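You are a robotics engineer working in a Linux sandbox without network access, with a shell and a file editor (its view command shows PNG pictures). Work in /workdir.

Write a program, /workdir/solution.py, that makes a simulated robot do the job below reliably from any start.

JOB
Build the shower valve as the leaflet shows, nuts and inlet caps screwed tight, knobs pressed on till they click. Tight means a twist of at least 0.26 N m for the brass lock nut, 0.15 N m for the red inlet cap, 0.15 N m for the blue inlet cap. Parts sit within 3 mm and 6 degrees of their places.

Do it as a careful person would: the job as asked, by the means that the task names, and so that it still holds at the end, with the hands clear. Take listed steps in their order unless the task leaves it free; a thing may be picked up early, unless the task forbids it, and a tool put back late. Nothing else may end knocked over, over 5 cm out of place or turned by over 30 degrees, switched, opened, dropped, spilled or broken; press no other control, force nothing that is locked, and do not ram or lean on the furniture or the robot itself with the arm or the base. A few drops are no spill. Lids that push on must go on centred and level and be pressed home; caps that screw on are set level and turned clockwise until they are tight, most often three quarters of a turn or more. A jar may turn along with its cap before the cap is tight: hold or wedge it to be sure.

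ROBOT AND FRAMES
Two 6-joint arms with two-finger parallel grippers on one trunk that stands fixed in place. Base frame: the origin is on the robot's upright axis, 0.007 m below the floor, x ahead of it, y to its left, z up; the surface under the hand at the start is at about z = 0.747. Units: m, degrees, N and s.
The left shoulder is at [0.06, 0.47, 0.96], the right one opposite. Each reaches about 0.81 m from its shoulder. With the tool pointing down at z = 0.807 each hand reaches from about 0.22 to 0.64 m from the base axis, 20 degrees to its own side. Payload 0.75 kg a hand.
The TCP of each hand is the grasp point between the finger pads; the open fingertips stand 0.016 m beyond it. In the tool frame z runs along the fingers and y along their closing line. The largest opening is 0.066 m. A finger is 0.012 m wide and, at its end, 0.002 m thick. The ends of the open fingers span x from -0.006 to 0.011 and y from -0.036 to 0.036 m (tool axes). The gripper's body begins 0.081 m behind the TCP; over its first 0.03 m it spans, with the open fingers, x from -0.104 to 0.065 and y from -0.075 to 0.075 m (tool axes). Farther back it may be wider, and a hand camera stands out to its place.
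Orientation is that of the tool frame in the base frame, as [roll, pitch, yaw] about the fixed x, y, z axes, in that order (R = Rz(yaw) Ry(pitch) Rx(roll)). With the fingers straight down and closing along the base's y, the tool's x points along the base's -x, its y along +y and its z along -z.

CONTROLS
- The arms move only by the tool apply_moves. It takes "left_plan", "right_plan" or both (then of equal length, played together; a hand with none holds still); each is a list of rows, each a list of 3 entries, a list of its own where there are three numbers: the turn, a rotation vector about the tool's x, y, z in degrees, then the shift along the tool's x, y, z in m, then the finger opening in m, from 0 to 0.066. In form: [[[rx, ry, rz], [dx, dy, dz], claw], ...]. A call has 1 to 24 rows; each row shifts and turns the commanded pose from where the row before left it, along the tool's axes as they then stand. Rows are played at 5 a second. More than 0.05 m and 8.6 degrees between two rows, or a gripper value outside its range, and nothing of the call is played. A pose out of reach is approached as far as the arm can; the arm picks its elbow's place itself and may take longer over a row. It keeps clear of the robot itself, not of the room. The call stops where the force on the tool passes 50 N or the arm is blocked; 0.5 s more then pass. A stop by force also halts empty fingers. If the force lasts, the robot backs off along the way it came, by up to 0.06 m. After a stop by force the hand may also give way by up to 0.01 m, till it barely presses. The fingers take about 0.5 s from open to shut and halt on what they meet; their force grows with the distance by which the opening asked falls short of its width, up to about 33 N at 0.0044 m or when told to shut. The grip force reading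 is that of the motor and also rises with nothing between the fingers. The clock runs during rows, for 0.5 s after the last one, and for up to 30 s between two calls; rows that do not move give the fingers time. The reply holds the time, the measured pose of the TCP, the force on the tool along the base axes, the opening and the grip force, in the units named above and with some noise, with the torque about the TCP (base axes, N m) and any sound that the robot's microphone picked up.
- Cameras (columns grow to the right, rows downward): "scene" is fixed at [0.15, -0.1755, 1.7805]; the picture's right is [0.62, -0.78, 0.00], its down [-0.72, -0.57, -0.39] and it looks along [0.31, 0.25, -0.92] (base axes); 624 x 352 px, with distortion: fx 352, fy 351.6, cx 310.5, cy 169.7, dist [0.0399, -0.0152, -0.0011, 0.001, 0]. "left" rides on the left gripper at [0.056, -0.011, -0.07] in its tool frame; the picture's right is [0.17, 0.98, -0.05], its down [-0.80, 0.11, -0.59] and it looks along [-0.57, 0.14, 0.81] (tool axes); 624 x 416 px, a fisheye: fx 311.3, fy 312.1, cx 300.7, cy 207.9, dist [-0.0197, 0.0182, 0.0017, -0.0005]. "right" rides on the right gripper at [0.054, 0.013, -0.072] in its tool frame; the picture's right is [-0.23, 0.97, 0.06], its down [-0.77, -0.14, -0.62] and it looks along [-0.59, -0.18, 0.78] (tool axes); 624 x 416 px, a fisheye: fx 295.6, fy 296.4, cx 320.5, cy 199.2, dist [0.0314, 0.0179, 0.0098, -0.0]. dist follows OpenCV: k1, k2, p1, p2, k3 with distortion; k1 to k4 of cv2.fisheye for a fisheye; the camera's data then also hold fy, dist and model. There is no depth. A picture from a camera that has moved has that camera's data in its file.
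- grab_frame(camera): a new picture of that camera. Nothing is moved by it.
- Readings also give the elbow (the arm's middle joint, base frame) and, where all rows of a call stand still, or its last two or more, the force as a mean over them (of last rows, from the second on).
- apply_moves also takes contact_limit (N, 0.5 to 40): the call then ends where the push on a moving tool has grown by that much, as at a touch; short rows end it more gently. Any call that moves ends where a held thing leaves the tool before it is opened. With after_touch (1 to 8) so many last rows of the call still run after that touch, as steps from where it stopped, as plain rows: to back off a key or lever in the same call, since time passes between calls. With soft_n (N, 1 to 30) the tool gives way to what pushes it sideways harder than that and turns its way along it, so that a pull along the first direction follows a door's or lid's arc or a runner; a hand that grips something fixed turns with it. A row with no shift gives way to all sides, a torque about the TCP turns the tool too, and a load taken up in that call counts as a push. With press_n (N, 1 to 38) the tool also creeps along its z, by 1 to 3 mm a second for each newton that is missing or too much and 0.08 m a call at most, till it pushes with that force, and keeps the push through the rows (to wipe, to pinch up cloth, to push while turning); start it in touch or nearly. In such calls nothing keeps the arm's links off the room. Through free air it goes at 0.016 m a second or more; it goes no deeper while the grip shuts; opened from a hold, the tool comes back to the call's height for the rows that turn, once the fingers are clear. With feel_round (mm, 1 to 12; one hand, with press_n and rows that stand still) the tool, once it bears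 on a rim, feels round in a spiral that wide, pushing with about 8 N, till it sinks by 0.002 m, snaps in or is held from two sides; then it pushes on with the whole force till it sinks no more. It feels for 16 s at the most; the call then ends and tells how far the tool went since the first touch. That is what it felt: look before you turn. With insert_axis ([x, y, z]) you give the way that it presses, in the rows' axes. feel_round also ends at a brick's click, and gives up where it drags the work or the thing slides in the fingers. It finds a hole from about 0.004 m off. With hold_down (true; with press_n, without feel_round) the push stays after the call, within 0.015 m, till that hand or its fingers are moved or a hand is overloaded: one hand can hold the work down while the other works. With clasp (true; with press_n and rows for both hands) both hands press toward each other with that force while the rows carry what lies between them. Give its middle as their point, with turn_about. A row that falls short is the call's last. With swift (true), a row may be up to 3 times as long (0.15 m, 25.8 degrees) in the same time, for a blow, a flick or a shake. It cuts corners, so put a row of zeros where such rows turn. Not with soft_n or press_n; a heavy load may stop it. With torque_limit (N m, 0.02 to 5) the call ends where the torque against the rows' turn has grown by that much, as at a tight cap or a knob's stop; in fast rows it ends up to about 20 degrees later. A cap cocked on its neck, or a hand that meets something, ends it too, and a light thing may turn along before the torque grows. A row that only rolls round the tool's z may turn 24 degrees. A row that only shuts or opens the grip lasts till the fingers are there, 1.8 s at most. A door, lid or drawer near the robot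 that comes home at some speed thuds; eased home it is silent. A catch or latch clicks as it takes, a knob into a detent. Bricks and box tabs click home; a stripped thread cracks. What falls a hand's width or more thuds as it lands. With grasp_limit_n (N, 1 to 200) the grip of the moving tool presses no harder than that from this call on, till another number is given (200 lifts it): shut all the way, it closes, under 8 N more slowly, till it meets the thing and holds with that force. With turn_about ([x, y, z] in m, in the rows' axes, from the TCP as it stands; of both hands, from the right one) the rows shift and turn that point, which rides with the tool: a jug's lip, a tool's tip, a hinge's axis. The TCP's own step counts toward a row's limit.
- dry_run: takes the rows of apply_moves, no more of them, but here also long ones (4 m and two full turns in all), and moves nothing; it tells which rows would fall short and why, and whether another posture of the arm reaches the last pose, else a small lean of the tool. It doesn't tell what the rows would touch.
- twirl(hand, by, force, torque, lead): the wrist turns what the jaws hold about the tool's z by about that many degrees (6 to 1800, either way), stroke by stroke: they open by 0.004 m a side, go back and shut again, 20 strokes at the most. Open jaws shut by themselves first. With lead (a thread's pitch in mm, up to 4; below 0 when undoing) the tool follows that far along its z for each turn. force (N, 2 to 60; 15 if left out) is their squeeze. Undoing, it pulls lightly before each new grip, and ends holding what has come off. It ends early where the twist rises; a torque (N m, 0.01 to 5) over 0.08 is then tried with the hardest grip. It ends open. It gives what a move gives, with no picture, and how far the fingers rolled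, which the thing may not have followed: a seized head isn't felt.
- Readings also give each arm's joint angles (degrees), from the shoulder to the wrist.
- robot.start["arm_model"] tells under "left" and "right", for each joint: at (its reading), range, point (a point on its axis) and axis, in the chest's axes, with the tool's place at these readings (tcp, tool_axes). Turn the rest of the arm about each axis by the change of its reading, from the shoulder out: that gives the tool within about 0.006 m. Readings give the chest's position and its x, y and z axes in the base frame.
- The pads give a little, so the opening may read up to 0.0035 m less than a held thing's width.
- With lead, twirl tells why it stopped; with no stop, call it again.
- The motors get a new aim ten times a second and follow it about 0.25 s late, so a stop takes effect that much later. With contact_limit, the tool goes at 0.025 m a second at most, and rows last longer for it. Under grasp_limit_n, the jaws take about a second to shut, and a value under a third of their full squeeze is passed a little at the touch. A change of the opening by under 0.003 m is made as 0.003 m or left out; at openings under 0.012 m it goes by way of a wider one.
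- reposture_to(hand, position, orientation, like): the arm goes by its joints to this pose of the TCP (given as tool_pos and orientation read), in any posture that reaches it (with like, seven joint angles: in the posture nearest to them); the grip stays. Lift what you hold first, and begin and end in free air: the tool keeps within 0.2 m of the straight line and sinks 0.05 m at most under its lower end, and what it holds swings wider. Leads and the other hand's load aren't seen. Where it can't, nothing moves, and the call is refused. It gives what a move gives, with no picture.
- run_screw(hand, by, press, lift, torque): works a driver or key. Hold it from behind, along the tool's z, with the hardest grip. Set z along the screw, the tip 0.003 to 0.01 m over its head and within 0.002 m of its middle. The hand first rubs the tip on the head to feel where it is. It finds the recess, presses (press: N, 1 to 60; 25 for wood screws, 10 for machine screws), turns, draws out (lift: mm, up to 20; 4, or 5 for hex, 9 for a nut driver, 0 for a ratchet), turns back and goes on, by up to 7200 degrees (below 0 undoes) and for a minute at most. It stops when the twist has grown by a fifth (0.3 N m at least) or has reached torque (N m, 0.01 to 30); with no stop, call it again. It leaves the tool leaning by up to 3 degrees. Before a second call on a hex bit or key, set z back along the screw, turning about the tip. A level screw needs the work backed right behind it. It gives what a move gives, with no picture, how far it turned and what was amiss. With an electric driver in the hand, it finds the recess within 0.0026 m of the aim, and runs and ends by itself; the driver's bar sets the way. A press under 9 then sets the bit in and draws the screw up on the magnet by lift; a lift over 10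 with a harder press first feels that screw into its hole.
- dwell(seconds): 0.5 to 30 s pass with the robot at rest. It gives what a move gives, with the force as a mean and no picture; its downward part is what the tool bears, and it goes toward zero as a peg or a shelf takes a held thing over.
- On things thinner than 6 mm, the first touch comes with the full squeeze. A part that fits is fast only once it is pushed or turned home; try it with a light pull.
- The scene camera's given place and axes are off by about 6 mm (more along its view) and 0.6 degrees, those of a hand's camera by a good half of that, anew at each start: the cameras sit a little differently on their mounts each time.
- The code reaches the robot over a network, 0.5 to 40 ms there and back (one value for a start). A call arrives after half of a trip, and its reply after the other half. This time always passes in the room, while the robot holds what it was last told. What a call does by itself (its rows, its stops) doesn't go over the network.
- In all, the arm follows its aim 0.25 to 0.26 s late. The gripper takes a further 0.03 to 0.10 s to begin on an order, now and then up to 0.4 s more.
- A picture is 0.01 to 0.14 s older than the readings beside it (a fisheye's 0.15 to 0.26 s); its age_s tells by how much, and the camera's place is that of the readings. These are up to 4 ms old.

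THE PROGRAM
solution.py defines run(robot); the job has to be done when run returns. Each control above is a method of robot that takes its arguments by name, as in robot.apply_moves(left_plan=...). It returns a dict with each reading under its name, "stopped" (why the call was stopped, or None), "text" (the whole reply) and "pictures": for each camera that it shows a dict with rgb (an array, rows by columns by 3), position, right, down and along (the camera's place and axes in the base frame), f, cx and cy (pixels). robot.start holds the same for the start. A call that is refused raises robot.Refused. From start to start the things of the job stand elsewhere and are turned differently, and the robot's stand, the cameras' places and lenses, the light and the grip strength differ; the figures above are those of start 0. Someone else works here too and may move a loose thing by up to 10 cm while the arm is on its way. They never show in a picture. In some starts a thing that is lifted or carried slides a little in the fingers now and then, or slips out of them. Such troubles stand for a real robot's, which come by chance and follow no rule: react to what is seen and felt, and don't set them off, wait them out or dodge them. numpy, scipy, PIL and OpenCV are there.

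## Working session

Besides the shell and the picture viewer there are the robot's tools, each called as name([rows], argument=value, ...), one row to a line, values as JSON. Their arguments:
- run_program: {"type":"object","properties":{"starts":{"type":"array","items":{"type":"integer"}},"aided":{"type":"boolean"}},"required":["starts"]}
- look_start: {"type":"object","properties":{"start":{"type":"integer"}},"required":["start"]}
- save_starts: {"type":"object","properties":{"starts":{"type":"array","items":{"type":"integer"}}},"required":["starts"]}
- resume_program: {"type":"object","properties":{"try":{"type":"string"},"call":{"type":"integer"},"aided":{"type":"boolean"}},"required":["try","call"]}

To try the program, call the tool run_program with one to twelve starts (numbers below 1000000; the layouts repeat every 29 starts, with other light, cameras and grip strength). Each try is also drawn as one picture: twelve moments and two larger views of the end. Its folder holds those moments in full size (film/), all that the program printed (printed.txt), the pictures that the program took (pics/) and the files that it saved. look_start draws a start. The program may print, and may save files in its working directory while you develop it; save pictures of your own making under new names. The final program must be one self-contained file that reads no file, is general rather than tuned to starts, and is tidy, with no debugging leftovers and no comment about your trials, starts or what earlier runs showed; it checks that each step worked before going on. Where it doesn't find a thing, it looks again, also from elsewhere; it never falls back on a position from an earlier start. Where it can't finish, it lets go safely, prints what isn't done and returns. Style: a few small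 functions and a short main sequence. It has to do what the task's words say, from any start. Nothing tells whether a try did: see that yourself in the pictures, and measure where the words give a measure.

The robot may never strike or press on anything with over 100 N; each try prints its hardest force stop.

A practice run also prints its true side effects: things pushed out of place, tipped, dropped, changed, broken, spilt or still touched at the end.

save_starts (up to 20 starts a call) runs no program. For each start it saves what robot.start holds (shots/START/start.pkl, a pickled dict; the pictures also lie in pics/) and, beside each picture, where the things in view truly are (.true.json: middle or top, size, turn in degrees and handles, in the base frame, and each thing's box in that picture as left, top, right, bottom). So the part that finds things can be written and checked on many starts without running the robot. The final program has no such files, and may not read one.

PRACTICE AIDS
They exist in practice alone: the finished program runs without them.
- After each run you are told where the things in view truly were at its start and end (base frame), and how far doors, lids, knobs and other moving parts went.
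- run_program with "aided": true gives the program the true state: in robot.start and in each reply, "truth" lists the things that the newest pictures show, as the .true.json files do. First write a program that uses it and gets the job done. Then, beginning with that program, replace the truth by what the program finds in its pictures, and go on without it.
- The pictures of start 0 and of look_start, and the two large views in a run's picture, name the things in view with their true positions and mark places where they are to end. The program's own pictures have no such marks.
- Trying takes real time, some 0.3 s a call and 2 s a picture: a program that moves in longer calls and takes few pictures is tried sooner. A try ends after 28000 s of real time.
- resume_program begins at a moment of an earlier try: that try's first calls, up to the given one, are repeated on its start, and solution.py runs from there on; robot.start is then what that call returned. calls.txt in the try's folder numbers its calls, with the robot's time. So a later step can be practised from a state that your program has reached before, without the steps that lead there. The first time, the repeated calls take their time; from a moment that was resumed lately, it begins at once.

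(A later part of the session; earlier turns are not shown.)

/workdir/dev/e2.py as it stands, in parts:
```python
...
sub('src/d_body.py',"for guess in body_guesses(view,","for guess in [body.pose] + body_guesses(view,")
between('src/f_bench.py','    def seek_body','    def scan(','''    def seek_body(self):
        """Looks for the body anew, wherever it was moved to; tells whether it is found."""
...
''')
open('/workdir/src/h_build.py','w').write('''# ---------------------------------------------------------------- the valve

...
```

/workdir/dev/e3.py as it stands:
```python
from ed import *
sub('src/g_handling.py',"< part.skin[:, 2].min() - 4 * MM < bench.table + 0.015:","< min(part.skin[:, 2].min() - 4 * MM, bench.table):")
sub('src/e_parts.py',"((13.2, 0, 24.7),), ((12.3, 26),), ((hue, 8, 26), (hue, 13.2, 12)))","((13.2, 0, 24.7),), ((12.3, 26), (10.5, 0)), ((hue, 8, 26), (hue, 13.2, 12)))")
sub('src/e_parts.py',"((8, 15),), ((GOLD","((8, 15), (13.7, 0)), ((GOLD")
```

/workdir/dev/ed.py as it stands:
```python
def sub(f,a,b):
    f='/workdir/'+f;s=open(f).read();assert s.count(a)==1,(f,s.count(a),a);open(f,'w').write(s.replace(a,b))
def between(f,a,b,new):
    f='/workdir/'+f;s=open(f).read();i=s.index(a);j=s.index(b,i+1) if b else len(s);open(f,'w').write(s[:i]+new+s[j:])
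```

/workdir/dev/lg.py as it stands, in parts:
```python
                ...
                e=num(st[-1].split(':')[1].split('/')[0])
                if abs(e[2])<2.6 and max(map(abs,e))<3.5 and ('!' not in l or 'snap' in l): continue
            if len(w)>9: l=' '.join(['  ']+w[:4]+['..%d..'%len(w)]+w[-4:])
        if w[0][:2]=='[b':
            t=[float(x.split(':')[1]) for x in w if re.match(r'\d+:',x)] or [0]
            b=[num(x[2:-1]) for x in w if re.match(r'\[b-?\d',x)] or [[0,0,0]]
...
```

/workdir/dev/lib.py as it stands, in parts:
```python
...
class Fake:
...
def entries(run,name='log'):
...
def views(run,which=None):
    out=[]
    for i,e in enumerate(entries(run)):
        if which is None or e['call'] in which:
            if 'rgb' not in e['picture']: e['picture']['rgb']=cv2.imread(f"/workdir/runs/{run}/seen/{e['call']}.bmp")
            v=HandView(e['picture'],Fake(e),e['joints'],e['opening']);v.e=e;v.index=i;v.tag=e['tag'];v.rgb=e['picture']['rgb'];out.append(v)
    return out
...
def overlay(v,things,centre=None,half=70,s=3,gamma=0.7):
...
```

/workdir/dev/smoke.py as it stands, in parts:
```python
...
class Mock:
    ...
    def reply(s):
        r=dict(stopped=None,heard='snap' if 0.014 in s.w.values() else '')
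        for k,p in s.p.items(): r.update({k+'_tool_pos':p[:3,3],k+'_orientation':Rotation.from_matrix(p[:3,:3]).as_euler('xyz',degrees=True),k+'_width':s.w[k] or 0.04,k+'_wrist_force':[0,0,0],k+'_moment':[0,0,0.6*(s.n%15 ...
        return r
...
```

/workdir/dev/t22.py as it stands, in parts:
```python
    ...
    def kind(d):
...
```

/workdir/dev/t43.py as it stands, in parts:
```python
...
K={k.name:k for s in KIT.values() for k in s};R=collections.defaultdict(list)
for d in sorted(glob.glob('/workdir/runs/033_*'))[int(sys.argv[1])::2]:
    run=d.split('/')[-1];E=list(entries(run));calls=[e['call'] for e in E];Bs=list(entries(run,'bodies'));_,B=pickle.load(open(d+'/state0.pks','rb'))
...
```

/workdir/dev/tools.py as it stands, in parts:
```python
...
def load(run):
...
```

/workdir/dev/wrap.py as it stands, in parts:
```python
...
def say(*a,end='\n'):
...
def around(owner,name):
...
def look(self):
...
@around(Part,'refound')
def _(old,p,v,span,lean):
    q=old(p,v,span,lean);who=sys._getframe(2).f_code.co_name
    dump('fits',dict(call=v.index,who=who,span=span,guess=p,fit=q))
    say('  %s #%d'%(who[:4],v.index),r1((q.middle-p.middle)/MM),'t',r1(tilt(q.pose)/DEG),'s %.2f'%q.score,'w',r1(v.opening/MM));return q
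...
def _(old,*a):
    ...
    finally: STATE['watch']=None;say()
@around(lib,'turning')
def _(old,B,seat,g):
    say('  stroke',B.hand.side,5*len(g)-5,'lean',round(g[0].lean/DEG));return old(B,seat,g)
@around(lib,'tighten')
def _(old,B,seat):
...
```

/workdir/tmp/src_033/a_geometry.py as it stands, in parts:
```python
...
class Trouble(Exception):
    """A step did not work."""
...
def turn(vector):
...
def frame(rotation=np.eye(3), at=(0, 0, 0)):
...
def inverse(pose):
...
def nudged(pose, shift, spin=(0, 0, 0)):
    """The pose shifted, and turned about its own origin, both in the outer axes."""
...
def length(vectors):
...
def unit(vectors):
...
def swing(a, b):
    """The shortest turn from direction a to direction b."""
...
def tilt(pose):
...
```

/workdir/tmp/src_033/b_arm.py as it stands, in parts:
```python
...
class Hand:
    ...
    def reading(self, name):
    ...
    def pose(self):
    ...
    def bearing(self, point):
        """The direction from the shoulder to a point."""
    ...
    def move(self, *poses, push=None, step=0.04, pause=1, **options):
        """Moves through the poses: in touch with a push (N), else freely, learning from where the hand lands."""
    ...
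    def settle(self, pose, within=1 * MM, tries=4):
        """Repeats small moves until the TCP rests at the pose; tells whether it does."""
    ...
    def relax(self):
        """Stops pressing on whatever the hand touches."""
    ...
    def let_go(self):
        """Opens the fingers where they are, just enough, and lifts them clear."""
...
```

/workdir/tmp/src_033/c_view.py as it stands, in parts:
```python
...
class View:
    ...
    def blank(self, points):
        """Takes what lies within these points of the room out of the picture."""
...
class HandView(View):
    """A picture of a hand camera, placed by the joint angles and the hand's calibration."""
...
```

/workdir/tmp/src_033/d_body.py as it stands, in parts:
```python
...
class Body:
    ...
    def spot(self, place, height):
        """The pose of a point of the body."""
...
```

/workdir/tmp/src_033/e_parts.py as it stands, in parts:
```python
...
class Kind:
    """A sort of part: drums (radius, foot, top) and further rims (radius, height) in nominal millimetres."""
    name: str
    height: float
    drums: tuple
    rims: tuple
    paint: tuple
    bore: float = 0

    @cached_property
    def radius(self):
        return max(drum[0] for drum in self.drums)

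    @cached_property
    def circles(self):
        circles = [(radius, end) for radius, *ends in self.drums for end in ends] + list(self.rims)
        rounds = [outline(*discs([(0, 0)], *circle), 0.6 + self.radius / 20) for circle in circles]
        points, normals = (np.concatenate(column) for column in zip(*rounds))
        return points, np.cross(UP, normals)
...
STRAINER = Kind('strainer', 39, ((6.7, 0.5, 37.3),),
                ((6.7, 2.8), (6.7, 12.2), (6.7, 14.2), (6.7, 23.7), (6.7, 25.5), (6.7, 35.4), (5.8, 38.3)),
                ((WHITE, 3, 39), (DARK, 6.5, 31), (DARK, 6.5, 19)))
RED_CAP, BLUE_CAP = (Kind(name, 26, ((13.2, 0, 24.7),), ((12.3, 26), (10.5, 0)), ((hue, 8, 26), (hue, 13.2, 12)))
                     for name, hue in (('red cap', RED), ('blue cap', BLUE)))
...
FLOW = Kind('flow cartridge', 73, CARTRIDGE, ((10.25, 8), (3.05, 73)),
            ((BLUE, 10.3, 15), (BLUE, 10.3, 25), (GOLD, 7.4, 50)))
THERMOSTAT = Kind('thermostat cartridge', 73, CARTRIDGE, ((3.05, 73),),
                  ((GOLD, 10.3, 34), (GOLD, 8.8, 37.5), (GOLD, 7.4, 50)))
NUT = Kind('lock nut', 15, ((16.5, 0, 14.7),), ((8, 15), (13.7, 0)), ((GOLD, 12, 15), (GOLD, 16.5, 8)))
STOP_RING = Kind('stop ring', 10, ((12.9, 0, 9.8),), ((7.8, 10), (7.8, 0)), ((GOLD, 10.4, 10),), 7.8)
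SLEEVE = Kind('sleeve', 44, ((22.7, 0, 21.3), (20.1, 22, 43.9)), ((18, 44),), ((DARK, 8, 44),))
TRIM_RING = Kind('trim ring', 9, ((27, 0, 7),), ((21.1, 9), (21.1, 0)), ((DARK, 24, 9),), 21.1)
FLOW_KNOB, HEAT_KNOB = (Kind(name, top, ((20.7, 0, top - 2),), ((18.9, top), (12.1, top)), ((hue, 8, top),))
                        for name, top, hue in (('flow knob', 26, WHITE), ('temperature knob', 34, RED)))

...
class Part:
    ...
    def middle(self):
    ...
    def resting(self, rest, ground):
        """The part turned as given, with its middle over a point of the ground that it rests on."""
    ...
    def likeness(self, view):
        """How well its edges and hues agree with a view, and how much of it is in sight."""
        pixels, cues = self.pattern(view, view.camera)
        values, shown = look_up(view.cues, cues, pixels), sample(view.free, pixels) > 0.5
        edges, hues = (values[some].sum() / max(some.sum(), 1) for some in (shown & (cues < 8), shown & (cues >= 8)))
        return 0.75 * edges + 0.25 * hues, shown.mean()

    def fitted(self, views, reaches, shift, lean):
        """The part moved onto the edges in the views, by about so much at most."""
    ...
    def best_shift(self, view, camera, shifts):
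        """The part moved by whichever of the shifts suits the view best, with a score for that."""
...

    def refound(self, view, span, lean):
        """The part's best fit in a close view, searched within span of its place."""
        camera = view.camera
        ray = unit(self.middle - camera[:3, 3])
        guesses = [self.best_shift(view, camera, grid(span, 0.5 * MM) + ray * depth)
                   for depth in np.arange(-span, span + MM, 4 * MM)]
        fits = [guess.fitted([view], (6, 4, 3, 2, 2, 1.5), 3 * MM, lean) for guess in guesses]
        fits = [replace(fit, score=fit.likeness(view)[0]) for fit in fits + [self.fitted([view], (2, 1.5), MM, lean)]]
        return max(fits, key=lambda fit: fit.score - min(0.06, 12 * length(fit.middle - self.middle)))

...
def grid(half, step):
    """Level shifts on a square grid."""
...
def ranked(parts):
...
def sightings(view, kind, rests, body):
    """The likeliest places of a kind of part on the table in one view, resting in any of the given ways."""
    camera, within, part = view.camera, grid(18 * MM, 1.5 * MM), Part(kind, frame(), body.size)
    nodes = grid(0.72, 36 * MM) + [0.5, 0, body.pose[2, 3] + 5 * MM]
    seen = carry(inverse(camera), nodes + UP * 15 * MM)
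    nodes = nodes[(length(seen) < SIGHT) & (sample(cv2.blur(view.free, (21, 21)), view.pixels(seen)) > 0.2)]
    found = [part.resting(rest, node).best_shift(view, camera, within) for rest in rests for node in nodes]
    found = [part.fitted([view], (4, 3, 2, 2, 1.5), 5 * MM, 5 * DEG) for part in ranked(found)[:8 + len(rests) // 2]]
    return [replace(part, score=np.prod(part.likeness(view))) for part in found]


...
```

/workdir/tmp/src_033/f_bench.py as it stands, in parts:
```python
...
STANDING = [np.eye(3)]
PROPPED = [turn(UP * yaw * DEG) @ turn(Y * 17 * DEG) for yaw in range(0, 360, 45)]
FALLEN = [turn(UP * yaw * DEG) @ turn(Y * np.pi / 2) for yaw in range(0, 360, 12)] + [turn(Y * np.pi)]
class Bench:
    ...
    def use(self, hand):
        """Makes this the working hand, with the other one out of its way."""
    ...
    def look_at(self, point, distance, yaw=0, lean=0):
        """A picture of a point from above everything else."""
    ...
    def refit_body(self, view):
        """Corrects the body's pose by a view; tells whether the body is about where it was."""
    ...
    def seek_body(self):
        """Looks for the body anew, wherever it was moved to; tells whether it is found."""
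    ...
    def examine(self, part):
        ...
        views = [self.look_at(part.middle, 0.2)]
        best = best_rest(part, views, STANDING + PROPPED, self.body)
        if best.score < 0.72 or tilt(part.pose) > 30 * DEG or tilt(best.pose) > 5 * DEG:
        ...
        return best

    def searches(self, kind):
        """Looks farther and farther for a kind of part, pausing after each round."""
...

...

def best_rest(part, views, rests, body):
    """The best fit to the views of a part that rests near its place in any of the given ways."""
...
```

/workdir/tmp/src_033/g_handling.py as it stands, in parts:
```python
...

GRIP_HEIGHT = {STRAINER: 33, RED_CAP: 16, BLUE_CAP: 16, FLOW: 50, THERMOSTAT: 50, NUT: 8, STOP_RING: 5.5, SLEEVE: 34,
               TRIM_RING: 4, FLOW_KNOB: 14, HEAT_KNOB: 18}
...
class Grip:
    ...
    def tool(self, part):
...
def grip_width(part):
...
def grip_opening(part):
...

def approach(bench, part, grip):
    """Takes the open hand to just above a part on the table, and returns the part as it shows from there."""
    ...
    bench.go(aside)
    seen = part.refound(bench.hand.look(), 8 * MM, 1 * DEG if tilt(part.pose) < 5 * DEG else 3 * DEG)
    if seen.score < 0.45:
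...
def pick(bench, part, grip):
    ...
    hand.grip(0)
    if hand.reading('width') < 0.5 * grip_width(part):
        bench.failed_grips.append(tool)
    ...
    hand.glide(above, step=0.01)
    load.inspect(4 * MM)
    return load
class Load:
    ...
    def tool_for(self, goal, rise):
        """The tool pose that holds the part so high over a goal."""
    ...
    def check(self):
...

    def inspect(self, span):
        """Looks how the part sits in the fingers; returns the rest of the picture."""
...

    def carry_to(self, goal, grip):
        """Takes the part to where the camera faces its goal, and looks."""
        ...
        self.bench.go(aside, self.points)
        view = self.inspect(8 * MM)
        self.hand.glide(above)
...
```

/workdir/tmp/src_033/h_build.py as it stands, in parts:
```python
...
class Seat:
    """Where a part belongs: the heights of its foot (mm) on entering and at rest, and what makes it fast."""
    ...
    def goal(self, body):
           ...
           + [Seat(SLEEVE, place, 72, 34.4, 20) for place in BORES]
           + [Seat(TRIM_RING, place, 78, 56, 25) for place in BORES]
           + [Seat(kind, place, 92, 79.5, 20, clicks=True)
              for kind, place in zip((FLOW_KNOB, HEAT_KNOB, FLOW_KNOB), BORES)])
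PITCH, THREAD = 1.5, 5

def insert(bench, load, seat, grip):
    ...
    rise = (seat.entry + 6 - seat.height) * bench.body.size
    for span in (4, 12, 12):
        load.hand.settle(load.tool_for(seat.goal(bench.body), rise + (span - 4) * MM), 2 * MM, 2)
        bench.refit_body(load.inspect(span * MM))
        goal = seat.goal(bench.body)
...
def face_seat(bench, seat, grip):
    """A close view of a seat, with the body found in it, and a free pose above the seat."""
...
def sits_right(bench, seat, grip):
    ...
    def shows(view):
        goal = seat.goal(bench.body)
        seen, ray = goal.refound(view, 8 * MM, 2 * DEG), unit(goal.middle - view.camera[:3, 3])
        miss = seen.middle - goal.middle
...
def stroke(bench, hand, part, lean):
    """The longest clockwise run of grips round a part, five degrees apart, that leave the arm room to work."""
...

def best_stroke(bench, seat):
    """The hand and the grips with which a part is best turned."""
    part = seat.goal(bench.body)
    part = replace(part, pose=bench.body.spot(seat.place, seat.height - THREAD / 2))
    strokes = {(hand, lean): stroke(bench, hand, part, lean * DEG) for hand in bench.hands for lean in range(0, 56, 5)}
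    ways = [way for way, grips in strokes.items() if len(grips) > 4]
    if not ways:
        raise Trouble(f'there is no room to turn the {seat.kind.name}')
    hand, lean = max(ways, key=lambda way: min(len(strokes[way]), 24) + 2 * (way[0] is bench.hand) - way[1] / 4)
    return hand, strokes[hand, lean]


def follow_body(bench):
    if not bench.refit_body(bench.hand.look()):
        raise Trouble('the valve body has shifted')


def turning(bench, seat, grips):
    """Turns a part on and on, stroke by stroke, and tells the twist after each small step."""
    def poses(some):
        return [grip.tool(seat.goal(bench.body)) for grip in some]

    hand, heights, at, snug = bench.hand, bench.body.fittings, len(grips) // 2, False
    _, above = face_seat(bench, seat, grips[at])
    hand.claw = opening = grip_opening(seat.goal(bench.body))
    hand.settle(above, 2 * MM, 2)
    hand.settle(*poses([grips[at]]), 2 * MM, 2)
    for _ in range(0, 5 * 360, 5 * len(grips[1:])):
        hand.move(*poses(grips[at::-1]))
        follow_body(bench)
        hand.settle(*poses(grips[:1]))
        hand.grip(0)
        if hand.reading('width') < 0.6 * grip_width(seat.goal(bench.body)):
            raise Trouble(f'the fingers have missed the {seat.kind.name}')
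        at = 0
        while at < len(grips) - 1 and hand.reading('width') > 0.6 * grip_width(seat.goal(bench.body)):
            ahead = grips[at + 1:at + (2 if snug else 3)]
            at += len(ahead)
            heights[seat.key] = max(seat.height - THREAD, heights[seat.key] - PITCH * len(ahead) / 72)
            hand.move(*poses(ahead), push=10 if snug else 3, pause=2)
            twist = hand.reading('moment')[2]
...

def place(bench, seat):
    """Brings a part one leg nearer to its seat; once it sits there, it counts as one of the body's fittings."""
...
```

```bash
cd /workdir/dev && python - <<'EOF'
from ed import *
sub('dev/lg.py',"if abs(e[2])<2.6 and max(map(abs,e))<3.5 and","if (abs(e[2])<2.6 and max(map(abs,e))<3.5 or Q and -12<e[2]<3) and")
sub('dev/lg.py',"        if w[0][:2]=='[b':\n","        if Q and (w[0][:2]=='[b' or re.match(r'\\d+:-?\\d\\.\\d\\d',w[0])) and '!' not in l: continue\n        if w[0][:2]=='[b':\n")
EOF
python lg.py '033_start3[578]' -q | cut -c1-200; python lg.py '033_start4?' -q | cut -c1-200;  python lg.py '033_start52' -q | cut -c1-200; python lg.py '033_start50' 3 99 -q | cut -c1-200
```

```text
== 033_start35
  spot 11 [('flow c', 0.6)]
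6 flow cartridge #774
  exam #784 -3.1,2.6,1.4 t 0.1 s 0.64 at 592.6,197.6 low 3.5
13 sleeve #1613
  insp #1635 -6.8,-5.7,-1.7 t 1.8 s 0.47 w 43.9
   lower #1641 0:-1.7,0.7,39.9/1 0:-1.5,1.3,36.5/4 ..12.. 10:-5.8,-3.3,4.4/10 15:-5.8,-3.2,4.3/13 20:-6.2,-3.8,4.2/15 2:-6.3,-4.1,4.3/0
14 trim ring #1662
  show #1711 0.7,0.7,-5.6 t 0.6 s 0.94 w 65.9
19 flow knob #1868
end #1906 t 2948 cpu 115 mem 200
== 033_start37
  spot 10 []
5 thermostat cartridge #730
  spot #751 1 [('thermo', 0.52), ('thermo', 0.51)]
  exam #761 18.4,-0.5,14.4 t 173.9 s 0.35 at 384.5,-40.1 low 5.7
  spot #761 31 [('thermo', 0.71), ('thermo', 0.54)]
  exam #771 0.2,0.1,-0.6 t 90.2 s 0.70 at 558.7,423.4 low 0.1
  leg left cost 2.3 lean 108 yaws 10 100 dist 0.50 0.38 STOP 425.0,360.0,762.2 cpu 19.6
  lower #786 0:1.1,0.3,15.3/0 0:1.5,0.4,13.0/5 0:1.1,1.1,12.3/9 2:1.1,1.1,12.3/0 
  exam #803 0.0,1.3,-0.4 t 90.4 s 0.60 at 426.3,362.4 low 9.1
14 trim ring #2185
      unsettled #2196 2.2,1.9,8.2 Fz 25.1
15 trim ring #2226
   lower #2251 0:-0.3,-0.7,21.3/1 0:-0.3,-0.1,16.5/0 ..13.. 10:0.2,0.7,-0.2/16 15:0.1,0.6,-0.5/17 20:-4.7,-6.2,-23.7/13 2:-4.1,-5.1,-20.6/0
17 flow knob #2306
   lower #2346 0:0.6,0.5,5.5/1 0:1.3,1.4,3.3/13 ..11.. 15:0.4,0.7,3.2/16 20:0.6,0.8,3.1/21 !#2354 snap
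19 flow knob #2393
end #2448 t 3536 cpu 203 mem 250
== 033_start38
  spot 10 []
3 blue cap #407
      body -0.5,-0.3,-0.1,0.5 0.50 
6 flow cartridge #714
  spot #735 1 [('flow c', 0.69)]
19 flow knob #1837
end #1876 t 2859 cpu 125 mem 250
== 033_start41
1 strainer #170
  insp #192 -0.2,0.2,0.7 t 0.5 s 0.50 w 12.5
13 sleeve #1594
  insp #1614 -0.1,-0.1,0.4 t 0.4 s 0.49 w 43.7
19 flow knob #1858
   lower #1890 0:0.5,0.8,13.4/4 0:-0.0,0.5,8.1/1 ..11.. 10:-0.7,0.2,2.7/6 15:-0.9,-0.1,2.4/17 20:-0.7,-0.5,2.7/20 2:-0.8,-0.6,3.1/3
end #1922 t 2980 cpu 113 mem 200
== 033_start43
0 strainer #122
  insp #141 0.2,-0.2,-0.2 t 0.8 s 0.50 w 12.5
8 lock nut #1069
  appr #1076 -0.5,0.5,-0.1 t 0.2 s 0.02 w 65.5
!! Trying again: the lock nut is no longer there.
  seek #1082 1.1,-0.8,-0.0,0.2 0.84 
  exam #1092 -5.1,-4.6,0.5 t 0.6 s 0.01 at 391.5,240.0 low 9.7
  spot #1101 1 [('lock n', 0.79)]
14 trim ring #1809
   lower #1833 0:-1.0,-0.9,20.8/0 0:0.7,-0.2,17.2/2 ..14.. 10:0.8,0.6,-0.4/17 15:0.6,0.5,-0.7/16 20:-2.5,-3.1,-10.7/15 2:-4.6,-5.5,-17.1/-1
15 trim ring #1850
   lower #1871 0:0.3,-0.1,23.5/0 0:0.7,0.1,18.8/2 ..16.. 15:0.9,0.7,-1.6/21 20:0.7,0.6,-2.6/21 25:-4.5,-6.3,-24.3/14 2:-4.9,-6.5,-23.3/0
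19 flow knob #2012
end #2070 t 3025 cpu 117 mem 203
== 033_start52
  spot 10 []
6 flow cartridge #692
  spot #713 1 []
  spot #713 31 [('flow c', 0.72)]
  exam #723 0.2,0.2,-0.7 t 90.5 s 0.66 at 617.0,299.5 low -2.4
  leg left cost 1.0 lean 104 yaws 30 20 dist 0.58 0.42 STOP 455.0,315.0,747.5 cpu 18.8
  lower #738 0:0.4,0.2,15.9/0 0:0.2,0.2,12.9/6 0:0.5,0.2,11.6/10 2:0.6,0.3,11.7/2 
  exam #755 1.1,1.4,-1.2 t 90.5 s 0.69 at 456.7,316.6 low 8.0
10 stop ring #1457
      unsettled #1476 1.8,-0.8,6.3 Fz 13.4
19 flow knob #1865
end #1904 t 2933 cpu 208 mem 250
== 033_start50
3 blue cap #721
      body 0.6,-0.0,-0.3,0.7 0.50 
      body 0.5,-1.1,0.1,-0.0 0.46 
13 sleeve #1929
  appr #1935 -0.9,1.9,6.0 t 1.2 s 0.77 w 66.0
14 trim ring #1974
  appr #1980 -3.0,0.7,5.3 t 1.6 s 0.84 w 66.0
16 trim ring #2063
  appr #2069 -2.5,0.6,4.5 t 2.3 s 0.76 w 66.0
19 flow knob #2183
end #2218 t 3562 cpu 147 mem 207
```

```bash
cd /workdir/dev && python lg.py 033_start35 13 13 -v | cut -c1-150; python lg.py 033_start37 14 14 -v | cut -c1-150; python ov.py 033_35:1620,1627,1628,1629,1630,1631,1632,1635,1639 033_37:2189,2190,2191,2192,2199,2200,2201,2202,2203,2204 && echo ok
```

```text
== 033_start35
13 sleeve #1613
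  exam #1623 -2.3,-0.3,1.6 t 12.2 s 0.71 at 655.0,-261.8 low -2.7
  leg right cost 1.3 lean 32 yaws -10 10 dist 0.63 0.63  cpu 0.5
  appr #1626 0.0,0.0,0.1 t 12.5 s 0.74 w 65.9
  insp #1632 0.5,0.1,-0.4 t 12.7 s 0.71 w 43.9
  insp #1635 -6.8,-5.7,-1.7 t 1.8 s 0.47 w 43.9
      body 0.3,0.9,0.2,0.0 0.82 
  insp #1639 0.7,-0.3,-3.8 t 1.8 s 0.59 w 43.9
      body 0.5,-0.6,0.4,-0.0 0.66 
  lower #1641 0:-1.7,0.7,39.9/1 0:-1.5,1.3,36.5/4 0:-0.8,2.3,36.4/6 5:-1.9,1.3,36.0/5 10:-3.3,0.1,34.6/7 15:-10.0,-10.6,5.0/-1 10:-5.8,-3.3,4.4/10 15:
      body -0.3,1.1,0.1,-0.5 0.70 
  show #1662 -0.2,1.5,-1.6 t 0.8 s 0.84 w 65.9
== 033_start37
14 trim ring #2185
  exam #2188 0.1,-0.1,-1.0 t 1.5 s 0.88 at 401.4,-390.5 low -3.0
  leg right cost 0.1 lean 0 yaws 0 -20 dist 0.35 0.54  cpu 0.1
  appr #2191 -0.7,0.4,1.0 t 1.3 s 0.87 w 65.5
      unsettled #2196 2.2,1.9,8.2 Fz 25.1
  insp #2200 0.3,0.6,0.7 t 0.7 s 0.88 w 59.1
  insp #2203 0.0,-0.0,-0.1 t 0.6 s 0.83 w 59.1
      body -0.3,-0.6,-0.5,0.1 0.92 
  insp #2207 -0.0,0.0,-0.0 t 0.5 s 0.81 w 59.1
      body -0.3,0.3,-0.2,0.0 0.93 
  lower #2209 0:0.3,-0.3,23.9/0 0:0.5,0.1,20.5/1 0:0.7,0.2,16.4/1 0:0.3,-0.1,12.9/1 0:0.6,0.1,9.1/1 0:-0.4,0.3,4.4/0 0:-0.2,0.3,0.6/1 0:0.4,0.8,-0.4/7
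      body 0.4,-0.2,0.2,0.0 0.90 
  show #2226 0.1,-0.9,-0.9 t 0.1 s 0.81 w 66.0
ok
```

View /workdir/tmp/a.png

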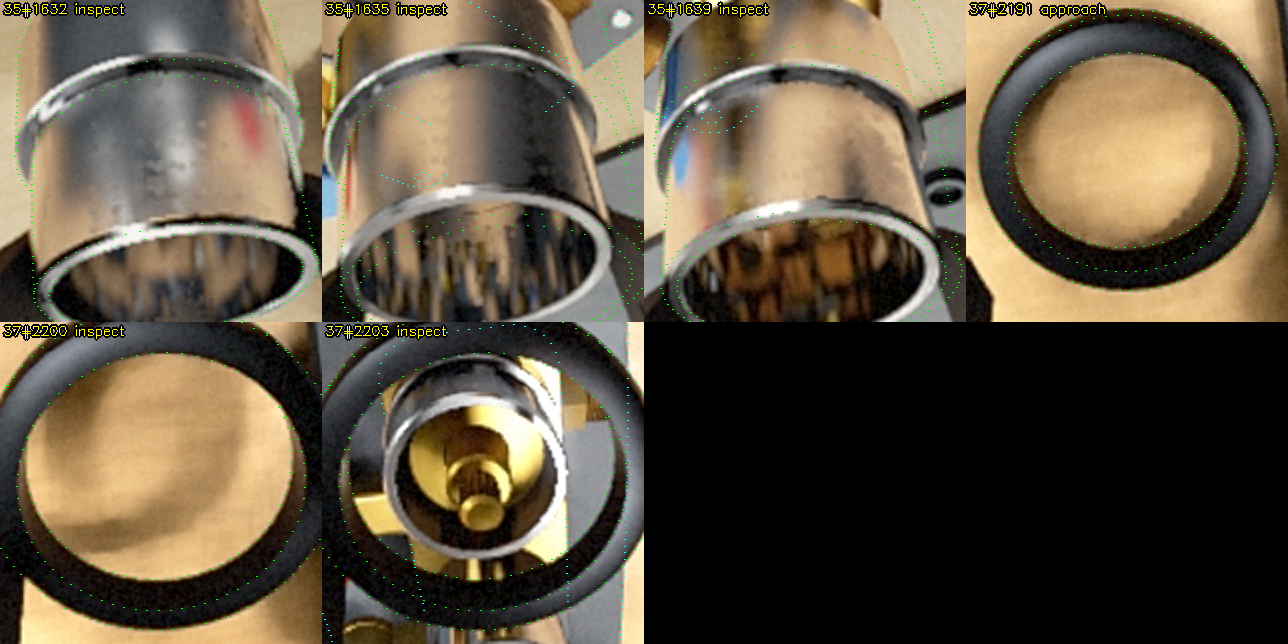

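```bash
cd /workdir/dev && cat > e4.py <<'EOF'
from ed import *
between('src/e_parts.py','    def refound','    @cached_property\n    def posts','''    def refound(self, view, lean, poses=None, span=8 * MM):
        """The part's best fit in a close view, searched within span of its line of sight or of the given poses."""
        camera = view.camera
        ray, shifts = unit(self.middle - camera[:3, 3]), grid(span, 0.5 * MM) @ camera[:3, :3].T
        poses = poses or [nudged(self.pose, ray * depth * MM) for depth in (-8, -4, 0, 4, 8)]
        guesses = ranked(replace(self, pose=pose).best_shift(view, camera, shifts) for pose in poses)[:8]
        fits = [guess.fitted([view], (6, 4, 3, 2, 2, 1.5), 3 * MM, lean) for guess in guesses]
        fits = [replace(fit, score=fit.likeness(view)[0]) for fit in fits + [self.fitted([view], (2, 1.5), MM, lean)]]
        return max(fits, key=lambda fit: fit.score - min(0.06, 12 * length(fit.middle - self.middle)))

''')
sub('src/e_parts.py',"0.25 * hues, shown.mean()","0.25 * hues, shown.sum() / max(len(shown), 1)")
between('src/g_handling.py','    def inspect','    def carry_to','''    def inspect(self):
        """Looks how the part sits in the fingers, where it may have slid or swung; returns the rest of the picture."""
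        view = self.hand.look()
        self.check()
        pads = frame(at=UP * FINGERTIP)
        poses = [view.tool @ pads @ frame(turn(Y * swung * DEG)) @ inverse(pads) @ self.held @ frame(at=UP * slid * MM)
                 for swung in range(-21, 22, 7) for slid in range(-20, 13, 4)]
        seen = replace(self.part, pose=view.tool @ self.held).refound(view, 3 * DEG, poses, 4 * MM)
        if seen.score > 0.45:
            self.held = inverse(view.tool) @ seen.pose
        view.blank(seen.skin)
        return view

''')
sub('src/g_handling.py',"load.inspect(4 * MM)","load.inspect()")
sub('src/g_handling.py',"self.inspect(8 * MM)","self.inspect()")
sub('src/g_handling.py',"bench.hand.look(), 8 * MM, 1 * DEG if","bench.hand.look(), 1 * DEG if")
sub('src/h_build.py',"goal.refound(view, 8 * MM, 2 * DEG)","goal.refound(view, 2 * DEG)")
sub('src/h_build.py','''    for span in (4, 12, 12):
        load.hand.settle(load.tool_for(seat.goal(bench.body), rise + (span - 4) * MM), 2 * MM, 2)
        bench.refit_body(load.inspect(span * MM))''','''    for extra in (0, 8, 8):
        load.hand.settle(load.tool_for(seat.goal(bench.body), rise + extra * MM), 2 * MM, 2)
        bench.refit_body(load.inspect())''')
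sub('dev/wrap.py','''def _(old,p,v,span,lean):
    q=old(p,v,span,lean);''','''def _(old,p,v,*a):
    q=old(p,v,*a);''')
sub('dev/wrap.py',"who=who,span=span,","who=who,")
EOF
python e4.py; cat > t44.py <<'EOF'
from lib import *
import collections
K={k.name:k for s in KIT.values() for k in s};n=0;t0=time.process_time();D=collections.defaultdict(list)
for d in (['/031_start8']+sorted(glob.glob('/workdir/runs/033_*')))[int(sys.argv[1])::2]:
    run=d.split('/')[-1];F={f['call']:f for f in entries(run,'fits') if f['who']!='examine'}
    for e in entries(run):
        if e['call'] not in F: continue
        f=F[e['call']];e['picture']['rgb']=cv2.imread(f"/workdir/runs/{run}/seen/{e['call']}.bmp");v=HandView(e['picture'],Fake(e),e['joints'],e['opening'])
        p=replace(f['guess'],kind=K[f['guess'].kind.name])
        if f['who']=='inspect':
            held=inverse(v.tool)@p.pose;pads=frame(at=UP*FINGERTIP)
            q=p.refound(v,3*DEG,[v.tool@pads@frame(turn(Y*a*DEG))@inverse(pads)@held@frame(at=UP*s*MM) for a in range(-21,22,7) for s in range(-20,13,4)],4*MM)
        else: q=p.refound(v,(2 if f['who']!='approach' else 1 if tilt(p.pose)<5*DEG else 3)*DEG)
        n+=1;dd=length(q.middle-f['fit'].middle)/MM;D[f['who'][:4]].append((dd,q.score-f['fit'].score))
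        if dd>3: print(run[9:],e['call'],f['who'][:4],p.kind.name,'old',((f['fit'].middle-p.middle)/MM).round(1),'%.2f'%f['fit'].score,'new',((q.middle-p.middle)/MM).round(1),'%.2f'%q.score,'swing %.0f'%(length(swing(p.pose[:3,2],q.pose[:3,2]))/DEG))
print(n,(time.process_time()-t0)/n,{k:np.mean(x,0) for k,x in D.items()})
EOF
(python t44.py 0 & python t44.py 1; wait) 2>&1 | tail -50
```

```text
34 2727 insp flow knob old [-0.4  0.1 -0.2] 0.48 new [ 3.9 -2.6  1.2] 0.53 swing 3
38 1766 show trim ring old [ 1.2  0.5 -2.2] 0.76 new [ 1.2  0.5 -7.3] 0.79 swing 2
43 167 show strainer old [ 1.5 -1.2 -1.3] 0.91 new [-0.8  1.   3.4] 0.93 swing 4
52 1648 show sleeve old [ 0.2 -1.8 -0.7] 0.74 new [ 2.2  2.  -2.9] 0.80 swing 1
461 0.17064712814533622 {'appr': array([0.13, 0.  ]), 'insp': array([0.16, 0.  ]), 'show': array([0.53, 0.  ])}
8 175 look strainer old [ 2.2 -1.2 -0.2] 0.84 new [-1.1 -0.5  3.5] 0.87 swing 4
8 777 insp flow cartridge old [ 3.9 -2.1 -6.5] 0.52 new [  5.2  -2.6 -20.6] 0.77 swing 2
8 780 insp flow cartridge old [ 1.1  0.7 -3.9] 0.59 new [  1.4   0.3 -16.6] 0.75 swing 2
8 808 insp flow cartridge old [ 2.4 -2.7  8.4] 0.67 new [ 6.1 -6.5 -1.6] 0.63 swing 20
32 743 appr flow cartridge old [-0.3  0.   0. ] 0.58 new [ 4.9 -0.3 -7.7] 0.66 swing 3
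32 2073 show stop ring old [-0.2  0.2  0.2] 0.69 new [-0.2  1.2  3.6] 0.73 swing 2
32 2115 show sleeve old [-0.1 -0.2 -0.3] 0.69 new [ 6.2  5.6 -6.6] 0.83 swing 1
32 2204 show sleeve old [-0.1 -0.7  0.8] 0.76 new [ 2.1  4.9 -3.3] 0.82 swing 2
35 1635 insp sleeve old [-6.8 -5.7 -1.7] 0.47 new [ 0.3  1.  -9.6] 0.78 swing 3
35 1639 insp sleeve old [ 0.7 -0.3 -3.8] 0.59 new [ 2.8  1.4 -5.3] 0.61 swing 1
41 1108 show lock nut old [-0.6  0.9  1.2] 0.79 new [ 1.2  0.3 -2.7] 0.80 swing 0
50 228 insp red cap old [-1.4  0.4  2.8] 0.45 new [-1.5  6.2 -2.4] 0.51 swing 14
50 271 insp red cap old [-1.5 -7.2  1.2] 0.62 new [ 1.8  2.8 -5.8] 0.59 swing 13
50 295 appr red cap old [ 0.7 -1.2 -7.7] 0.57 new [  2.5   0.5 -10.5] 0.59 swing 0
50 390 insp red cap old [-0.2  0.2  0.1] 0.73 new [-0.8  2.7 -1.5] 0.77 swing 12
50 461 insp red cap old [ 2.4 -8.7 -0.8] 0.81 new [  1.5 -10.2  -5. ] 0.84 swing 21
50 465 insp red cap old [ 0.  -0.1  0.6] 0.84 new [ 1.  -5.  -8.3] 0.97 swing 20
50 469 insp red cap old [1.1 3.7 1.7] 0.86 new [ 0.8 -4.8 -9.1] 0.96 swing 19
50 484 insp red cap old [0.4 0.  0.2] 0.86 new [ -0.4  -8.6 -10.5] 0.96 swing 20
50 498 insp red cap old [-0.3 -0.2 -0.2] 0.88 new [ -1.1  -8.6 -10.8] 0.97 swing 20
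50 515 insp red cap old [ 1.5 -1.7 -2.3] 0.77 new [ 2.5 -5.5 -4.6] 0.82 swing 10
54 151 insp strainer old [ 0.1 -0.  -0.1] 0.58 new [ 0.1 -0.1 11.9] 0.69 swing 1
599 0.17000707497996662 {'appr': array([0.27, 0.  ]), 'insp': array([0.55, 0.01]), 'look': array([1.16, 0.  ]), 'show': array([0.47, 0.  ])}
```

```bash
cd /workdir/dev && python - <<'EOF'
from ed import *
sub('src/e_parts.py',"min(0.06, 12 * length(","min(0.15, 14 * length(")
EOF
python ov.py 033_34:2727,2734 033_41:192,1614 033_54:151 033_32:743,2115 033_35:1711 && echo ok
```

```text
ok
```

View /workdir/tmp/a.png

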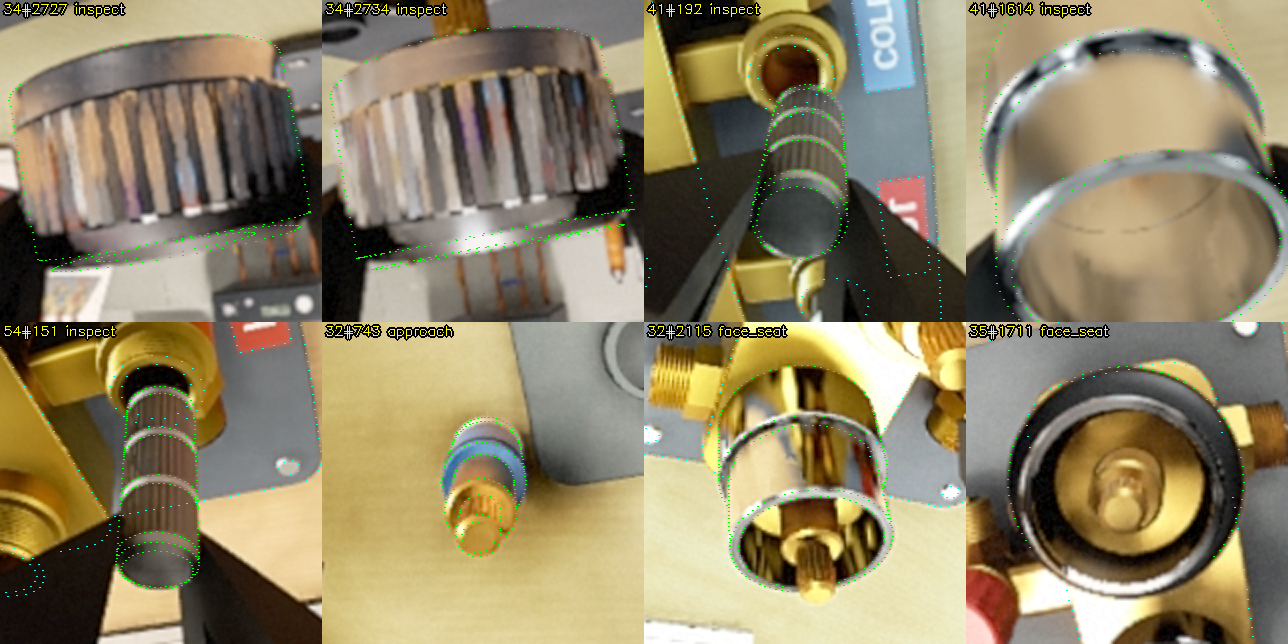

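```bash
cd /workdir/dev && cat > t45.py <<'EOF'
from lib import *
import random
random.seed(1);name,top,hue=[('flow knob',26,WHITE),('temperature knob',34,RED)][int(sys.argv[1])];C=[]
for d in sorted(glob.glob('/workdir/runs/033_*')):
    run=d.split('/')[-1];F={f['call']:f for f in entries(run,'fits') if f['who']!='examine' and f['fit'].kind.name==name}
    C+=[(v,F[v.e['call']]['fit']) for v in views(run,list(F)[::2 if top==26 else 1])]
def kind(p): return Kind(name,top,((p[0],0,p[1]),(p[4],p[3],p[7])),((p[2],p[3]),(p[0],p[5]),(p[6],p[7])),((hue,8,top),))
def score(k): return np.array([replace(f,kind=k).fitted([v],(6,4,3,2,1.5),3*MM,3*DEG).likeness(v)[0] for v,f in C])
s=score(C[0][1].kind);print(len(C),'old',s.mean().round(3),s.min().round(2))
p=np.array([20.7,top-5,19,top-3.3,13.5,6,12,top]);best=score(kind(p)).mean()
for step in (1,1,0.5,0.25):
    for i in range(8):
        for sg in (1,-1):
            q=p.copy();q[i]+=sg*step*(0.4 if i==0 else 1);s=score(kind(q)).mean()
            if s>best: best,p=s,q;break
    print(p,round(best,3))
print(score(kind(p)).min())
C.sort(key=lambda c:unit(c[0].camera[:3,3]-c[1].middle)[2]);S=[C[0],C[len(C)//5],C[len(C)//2],C[-3]]
cv2.imwrite(f'/workdir/tmp/k{sys.argv[1]}.png',np.hstack([overlay(v,[replace(f,kind=kind(p)).fitted([v],(6,4,3,2,1.5),3*MM,3*DEG)],half=90,s=2) for v,f in S])[...,::-1])
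EOF
(python t45.py 0 > ../tmp/k0.txt & python t45.py 1 > ../tmp/k1.txt; wait); cat ../tmp/k[01].txt; python -c "
import cv2,numpy as np
cv2.imwrite('/workdir/tmp/a.png',np.vstack([cv2.imread(f'/workdir/tmp/k{i}.png') for i in (0,1)]))"
```

```text
45 old 0.79 0.47
[21.1 22.  20.  23.7 12.5  5.  12.  25. ] 0.701
[21.5 22.  21.  22.7 12.5  4.  12.  25. ] 0.73
[21.7 22.  21.  23.2 12.   4.5 12.5 25. ] 0.746
[21.8 22.  21.  23.2 12.   4.5 12.5 25. ] 0.747
0.306774798692467
45 old 0.817 0.69
[21.1 30.  20.  31.7 12.5  5.  12.  33. ] 0.733
[21.5 30.  21.  31.7 11.5  5.  12.  33. ] 0.767
[21.5 30.  20.5 31.2 12.   4.5 12.  33. ] 0.79
[21.5  30.   20.5  31.2  11.75  4.75 12.   33.  ] 0.794
0.6885457083245311
```

View /workdir/tmp/a.png

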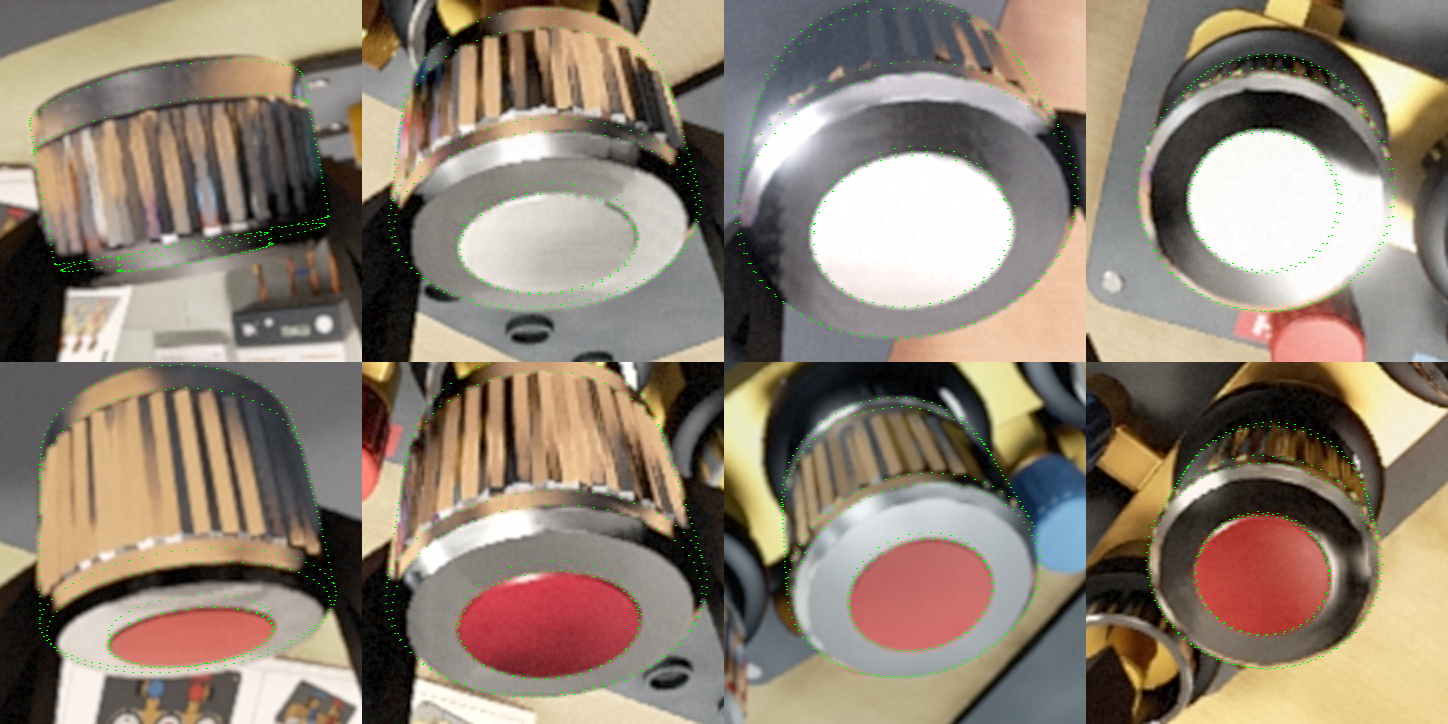

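```bash
cd /workdir/dev && sed -n '1,/^s=score/p' t45.py > t45b.py && cat >> t45b.py <<'EOF'
k=C[0][1].kind
for extra in (((20.9,5),),((20.9,5.5),),((20.9,6),),((20.9,5.5),(21.2,top-5))):
    s=score(replace(k,rims=k.rims+extra));print(extra,s.mean().round(3),np.sort(s)[:4].round(2))
EOF
python t45b.py 0
```

```text
45 old 0.79 0.47
((20.9, 5),) 0.769 [0.47 0.5  0.6  0.68]
((20.9, 5.5),) 0.768 [0.47 0.51 0.6  0.68]
((20.9, 6),) 0.763 [0.48 0.49 0.6  0.68]
((20.9, 5.5), (21.2, 21)) 0.746 [0.45 0.5  0.59 0.67]
```

```bash
cd /workdir/dev && cat > e5.py <<'EOF'
from ed import *
between('src/f_bench.py',"        best = best_rest(part, views, STANDING + PROPPED, self.body)",'    def searches','''        best = best_rest(part, views, self.body)
        if best.score < 0.72 or tilt(best.pose) > 5 * DEG:
            end_on = (np.arctan2(best.pose[1, 2], best.pose[0, 2]) - self.hand.bearing(part.middle)) / DEG % 180
            yaws = (end_on, end_on - 180) if abs(best.pose[2, 2]) < 0.5 else (60, -60)
            best = best_rest(part, views + [self.look_at(part.middle, 0.21, yaw, 25) for yaw in yaws], self.body)
        return best

''')
between('src/f_bench.py','def best_rest',None,'''def best_rest(part, views, body):
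    """The best fit to the views of a part that rests near its place, on any of its faces."""
    def judged(guess):
        fit = replace(guess, host=body).fitted(views, (8, 6, 4, 3, 2, 2), 6 * MM, 8 * DEG)
        scores = [fit.fitted([view], (3, 2, 1.5), 1 * MM, 1 * DEG).likeness(view)[0] for view in views]
        return replace(fit, score=np.mean(scores) - 0.03 * np.sum(tilt(fit.pose) > np.array([5, 120]) * DEG))

    ground = np.r_[part.middle[:2], body.pose[2, 3] + 5 * MM]
    guesses = [part] + [part.resting(rest, ground) for rest in STANDING + PROPPED + FALLEN]
    guesses = [guess.best_shift(views[0], views[0].camera, grid(20 * MM, 1 * MM)) for guess in guesses]
    best = ranked(map(judged, guesses[:2] + ranked(guesses[2:])[:13]))[0]
    reversed_ends = best.pose @ frame(turn(Y * np.pi), UP * best.kind.height * best.size)
    return ranked([best, judged(best), judged(replace(best, pose=reversed_ends))])[0]


''')
between('src/g_handling.py','GRIP_HEIGHT','LEANS','''GRIP_HEIGHT = {STRAINER: 33, RED_CAP: 11, BLUE_CAP: 11, FLOW: 46, THERMOSTAT: 46, NUT: 7.5, STOP_RING: 5, SLEEVE: 29,
               TRIM_RING: 4, FLOW_KNOB: 11, HEAT_KNOB: 14}
''')
sub('src/g_handling.py',"    if hand.reading('width') < 0.5 * grip_width(part):","    if not 0.5 * grip_width(part) < hand.reading('width') < 2 * part.kind.radius * part.size + 3 * MM:")
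sub('src/e_parts.py',"    nodes = grid(0.72, 36 * MM) + [0.5, 0, body.pose[2, 3] + 5 * MM]\n","    nodes = grid(0.72, 36 * MM) + [0.5, 0, body.pose[2, 3] + 5 * MM]\n    nodes = nodes[np.min([length((nodes - shoulder)[:, :2]) for shoulder in SHOULDER.values()], 0) < 0.8]\n")
sub('src/h_build.py',"Seat(TRIM_RING, place, 78, 56, 25)","Seat(TRIM_RING, place, 78, 56, 20)")
between('src/h_build.py','def best_stroke','def place(','''def best_stroke(bench, seat):
    """The hand and the grips with which a part is best turned."""
    part = replace(seat.goal(bench.body), pose=bench.body.spot(seat.place, seat.height - THREAD / 2))
    strokes = {(hand, lean): stroke(bench, hand, part, lean * DEG) for hand in bench.hands for lean in range(0, 56, 5)}
    ways = [way for way, grips in strokes.items() if grips]
    if not ways:
        raise Trouble(f'there is no room to turn the {seat.kind.name}')
    hand, lean = max(ways, key=lambda way: min(len(strokes[way]), 24) + 2 * (way[0] is bench.hand) - way[1] / 4)
    return hand, strokes[hand, lean]


class Wrench:
    """A hand whose open fingers have come down round a part that screws on."""

    def __init__(self, bench, seat):
        self.bench, self.seat, (self.hand, self.grips) = bench, seat, best_stroke(bench, seat)
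        self.at = self.middle = len(self.grips) // 2
        bench.use(self.hand)
        _, above = face_seat(bench, seat, self.grips[self.at])
        self.hand.claw = grip_opening(self.part)
        for pose in (above, self.tool(self.at)):
            self.hand.settle(pose, 2 * MM, 2)

    @property
    def part(self):
        return self.seat.goal(self.bench.body)

    @property
    def way_home(self):
        return (SHOULDER[self.hand.side] - self.part.middle) * [1, 1, 0]

    def tool(self, index):
        return self.grips[index].tool(self.part)

    def swing_to(self, index, **options):
        way, self.at = range(self.at, index, 1 if index > self.at else -1), index
        self.hand.move(*map(self.tool, [*way[1:], index]), **options)

    def follow_body(self):
        if not self.bench.refit_body(self.hand.look()):
            raise Trouble('the valve body has shifted')

    def draw_body(self):
        """Slides the body a little toward the arm."""
        self.hand.grip(0)
        self.hand.move(nudged(self.tool(self.at), 0.03 * unit(self.way_home)), push=2, step=3 * MM)
        self.hand.let_go()
        self.bench.seek_body()

    def advance(self, steps, push):
        """Turns the held part on and returns the twist, less what the friction of a slanting wrist may add."""
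        if self.hand.reading('width') < 0.6 * grip_width(self.part):
            raise Trouble(f'the fingers are off the {self.seat.kind.name}')
        heights, seat = self.bench.body.fittings, self.seat
        heights[seat.key] = max(seat.height - THREAD, heights[seat.key] - PITCH * steps / 72)
        self.swing_to(self.at + steps, push=push, pause=2)
        grip = self.grips[self.at]
        slant = np.sin(grip.lean) * np.sin(grip.yaw - self.hand.bearing(self.part.middle))
        return self.hand.reading('moment')[2] - 0.3 * abs(slant)

    def twists(self):
        """Turns on and on, by short strokes and small steps once the part is snug, and tells each step's twist."""
        snug = False
        for _ in range(0, 400, min(len(self.grips), 20)):
            self.swing_to(max(0, self.middle - 3) * snug)
            self.follow_body()
            self.hand.settle(self.tool(self.at))
            self.hand.grip(0)
            last, twists = len(self.grips) - 1, [0]
            while self.at < last:
                twists.append(self.advance(1, 6) if snug else self.advance(min(2, last - self.at), 3))
                yield twists[-1]
                if twists[-1] > SNUG:
                    snug, last = True, min(last, self.at + 4)
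                    self.follow_body()
            snug = max(twists) > SNUG
            self.hand.relax()
            self.hand.grip(grip_opening(self.part))


def tighten(bench, seat):
    """Screws a part down until its twist is well over the one asked for, or has been over it several times."""
    wrench, proof = Wrench(bench, seat), 0
    for _ in range(2):
        if len(wrench.grips) < 10 and length(wrench.way_home) > 0.64:
            wrench.draw_body()
            wrench = Wrench(bench, seat)
    for twist in wrench.twists():
        proof += np.interp(twist - seat.twist, [0, 0.06, 0.21], [0, 0.1, 1])
        if proof >= 1:
            wrench.hand.let_go()
            face_seat(bench, seat, wrench.grips[wrench.middle])
            return
    raise Trouble(f'the {seat.kind.name} does not get tight')


''')
sub('src/h_build.py',"PITCH, THREAD = 1.5, 5","PITCH, THREAD, SNUG = 1.5, 5, 0.15")
between('dev/wrap.py',"@around(lib,'turning')","@around(lib,'tighten')","""@around(lib,'best_stroke')
def _(old,B,seat):
    h,g=old(B,seat);say('  stroke',h.side,5*len(g)-5,'lean',round(g[0].lean/DEG),'dist %.3f'%length((seat.goal(B.body).middle-SHOULDER[h.side])[:2]));return h,g
""")
sub('dev/smoke.py',"0.6*(s.n%150>110)","0.6*(s.n%50>30)")
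EOF
python e5.py; (python smoke.py 033 30 32 34 35 36 37 > ../tmp/s0.txt 2>&1 & python smoke.py 033 38 41 43 50 52 54 > ../tmp/s1.txt 2>&1; wait); grep -hv 'Trying again: no\|not fitted' ../tmp/s[01].txt | sed "s/lean //g;s/dist //g;s/'//g;s/eft//g;s/ight//g" | cut -c1-330
```

```text
Still running in the background as job /tmp/bash_jobs.1000/42f1e1b42d27 (pid 7272).
```

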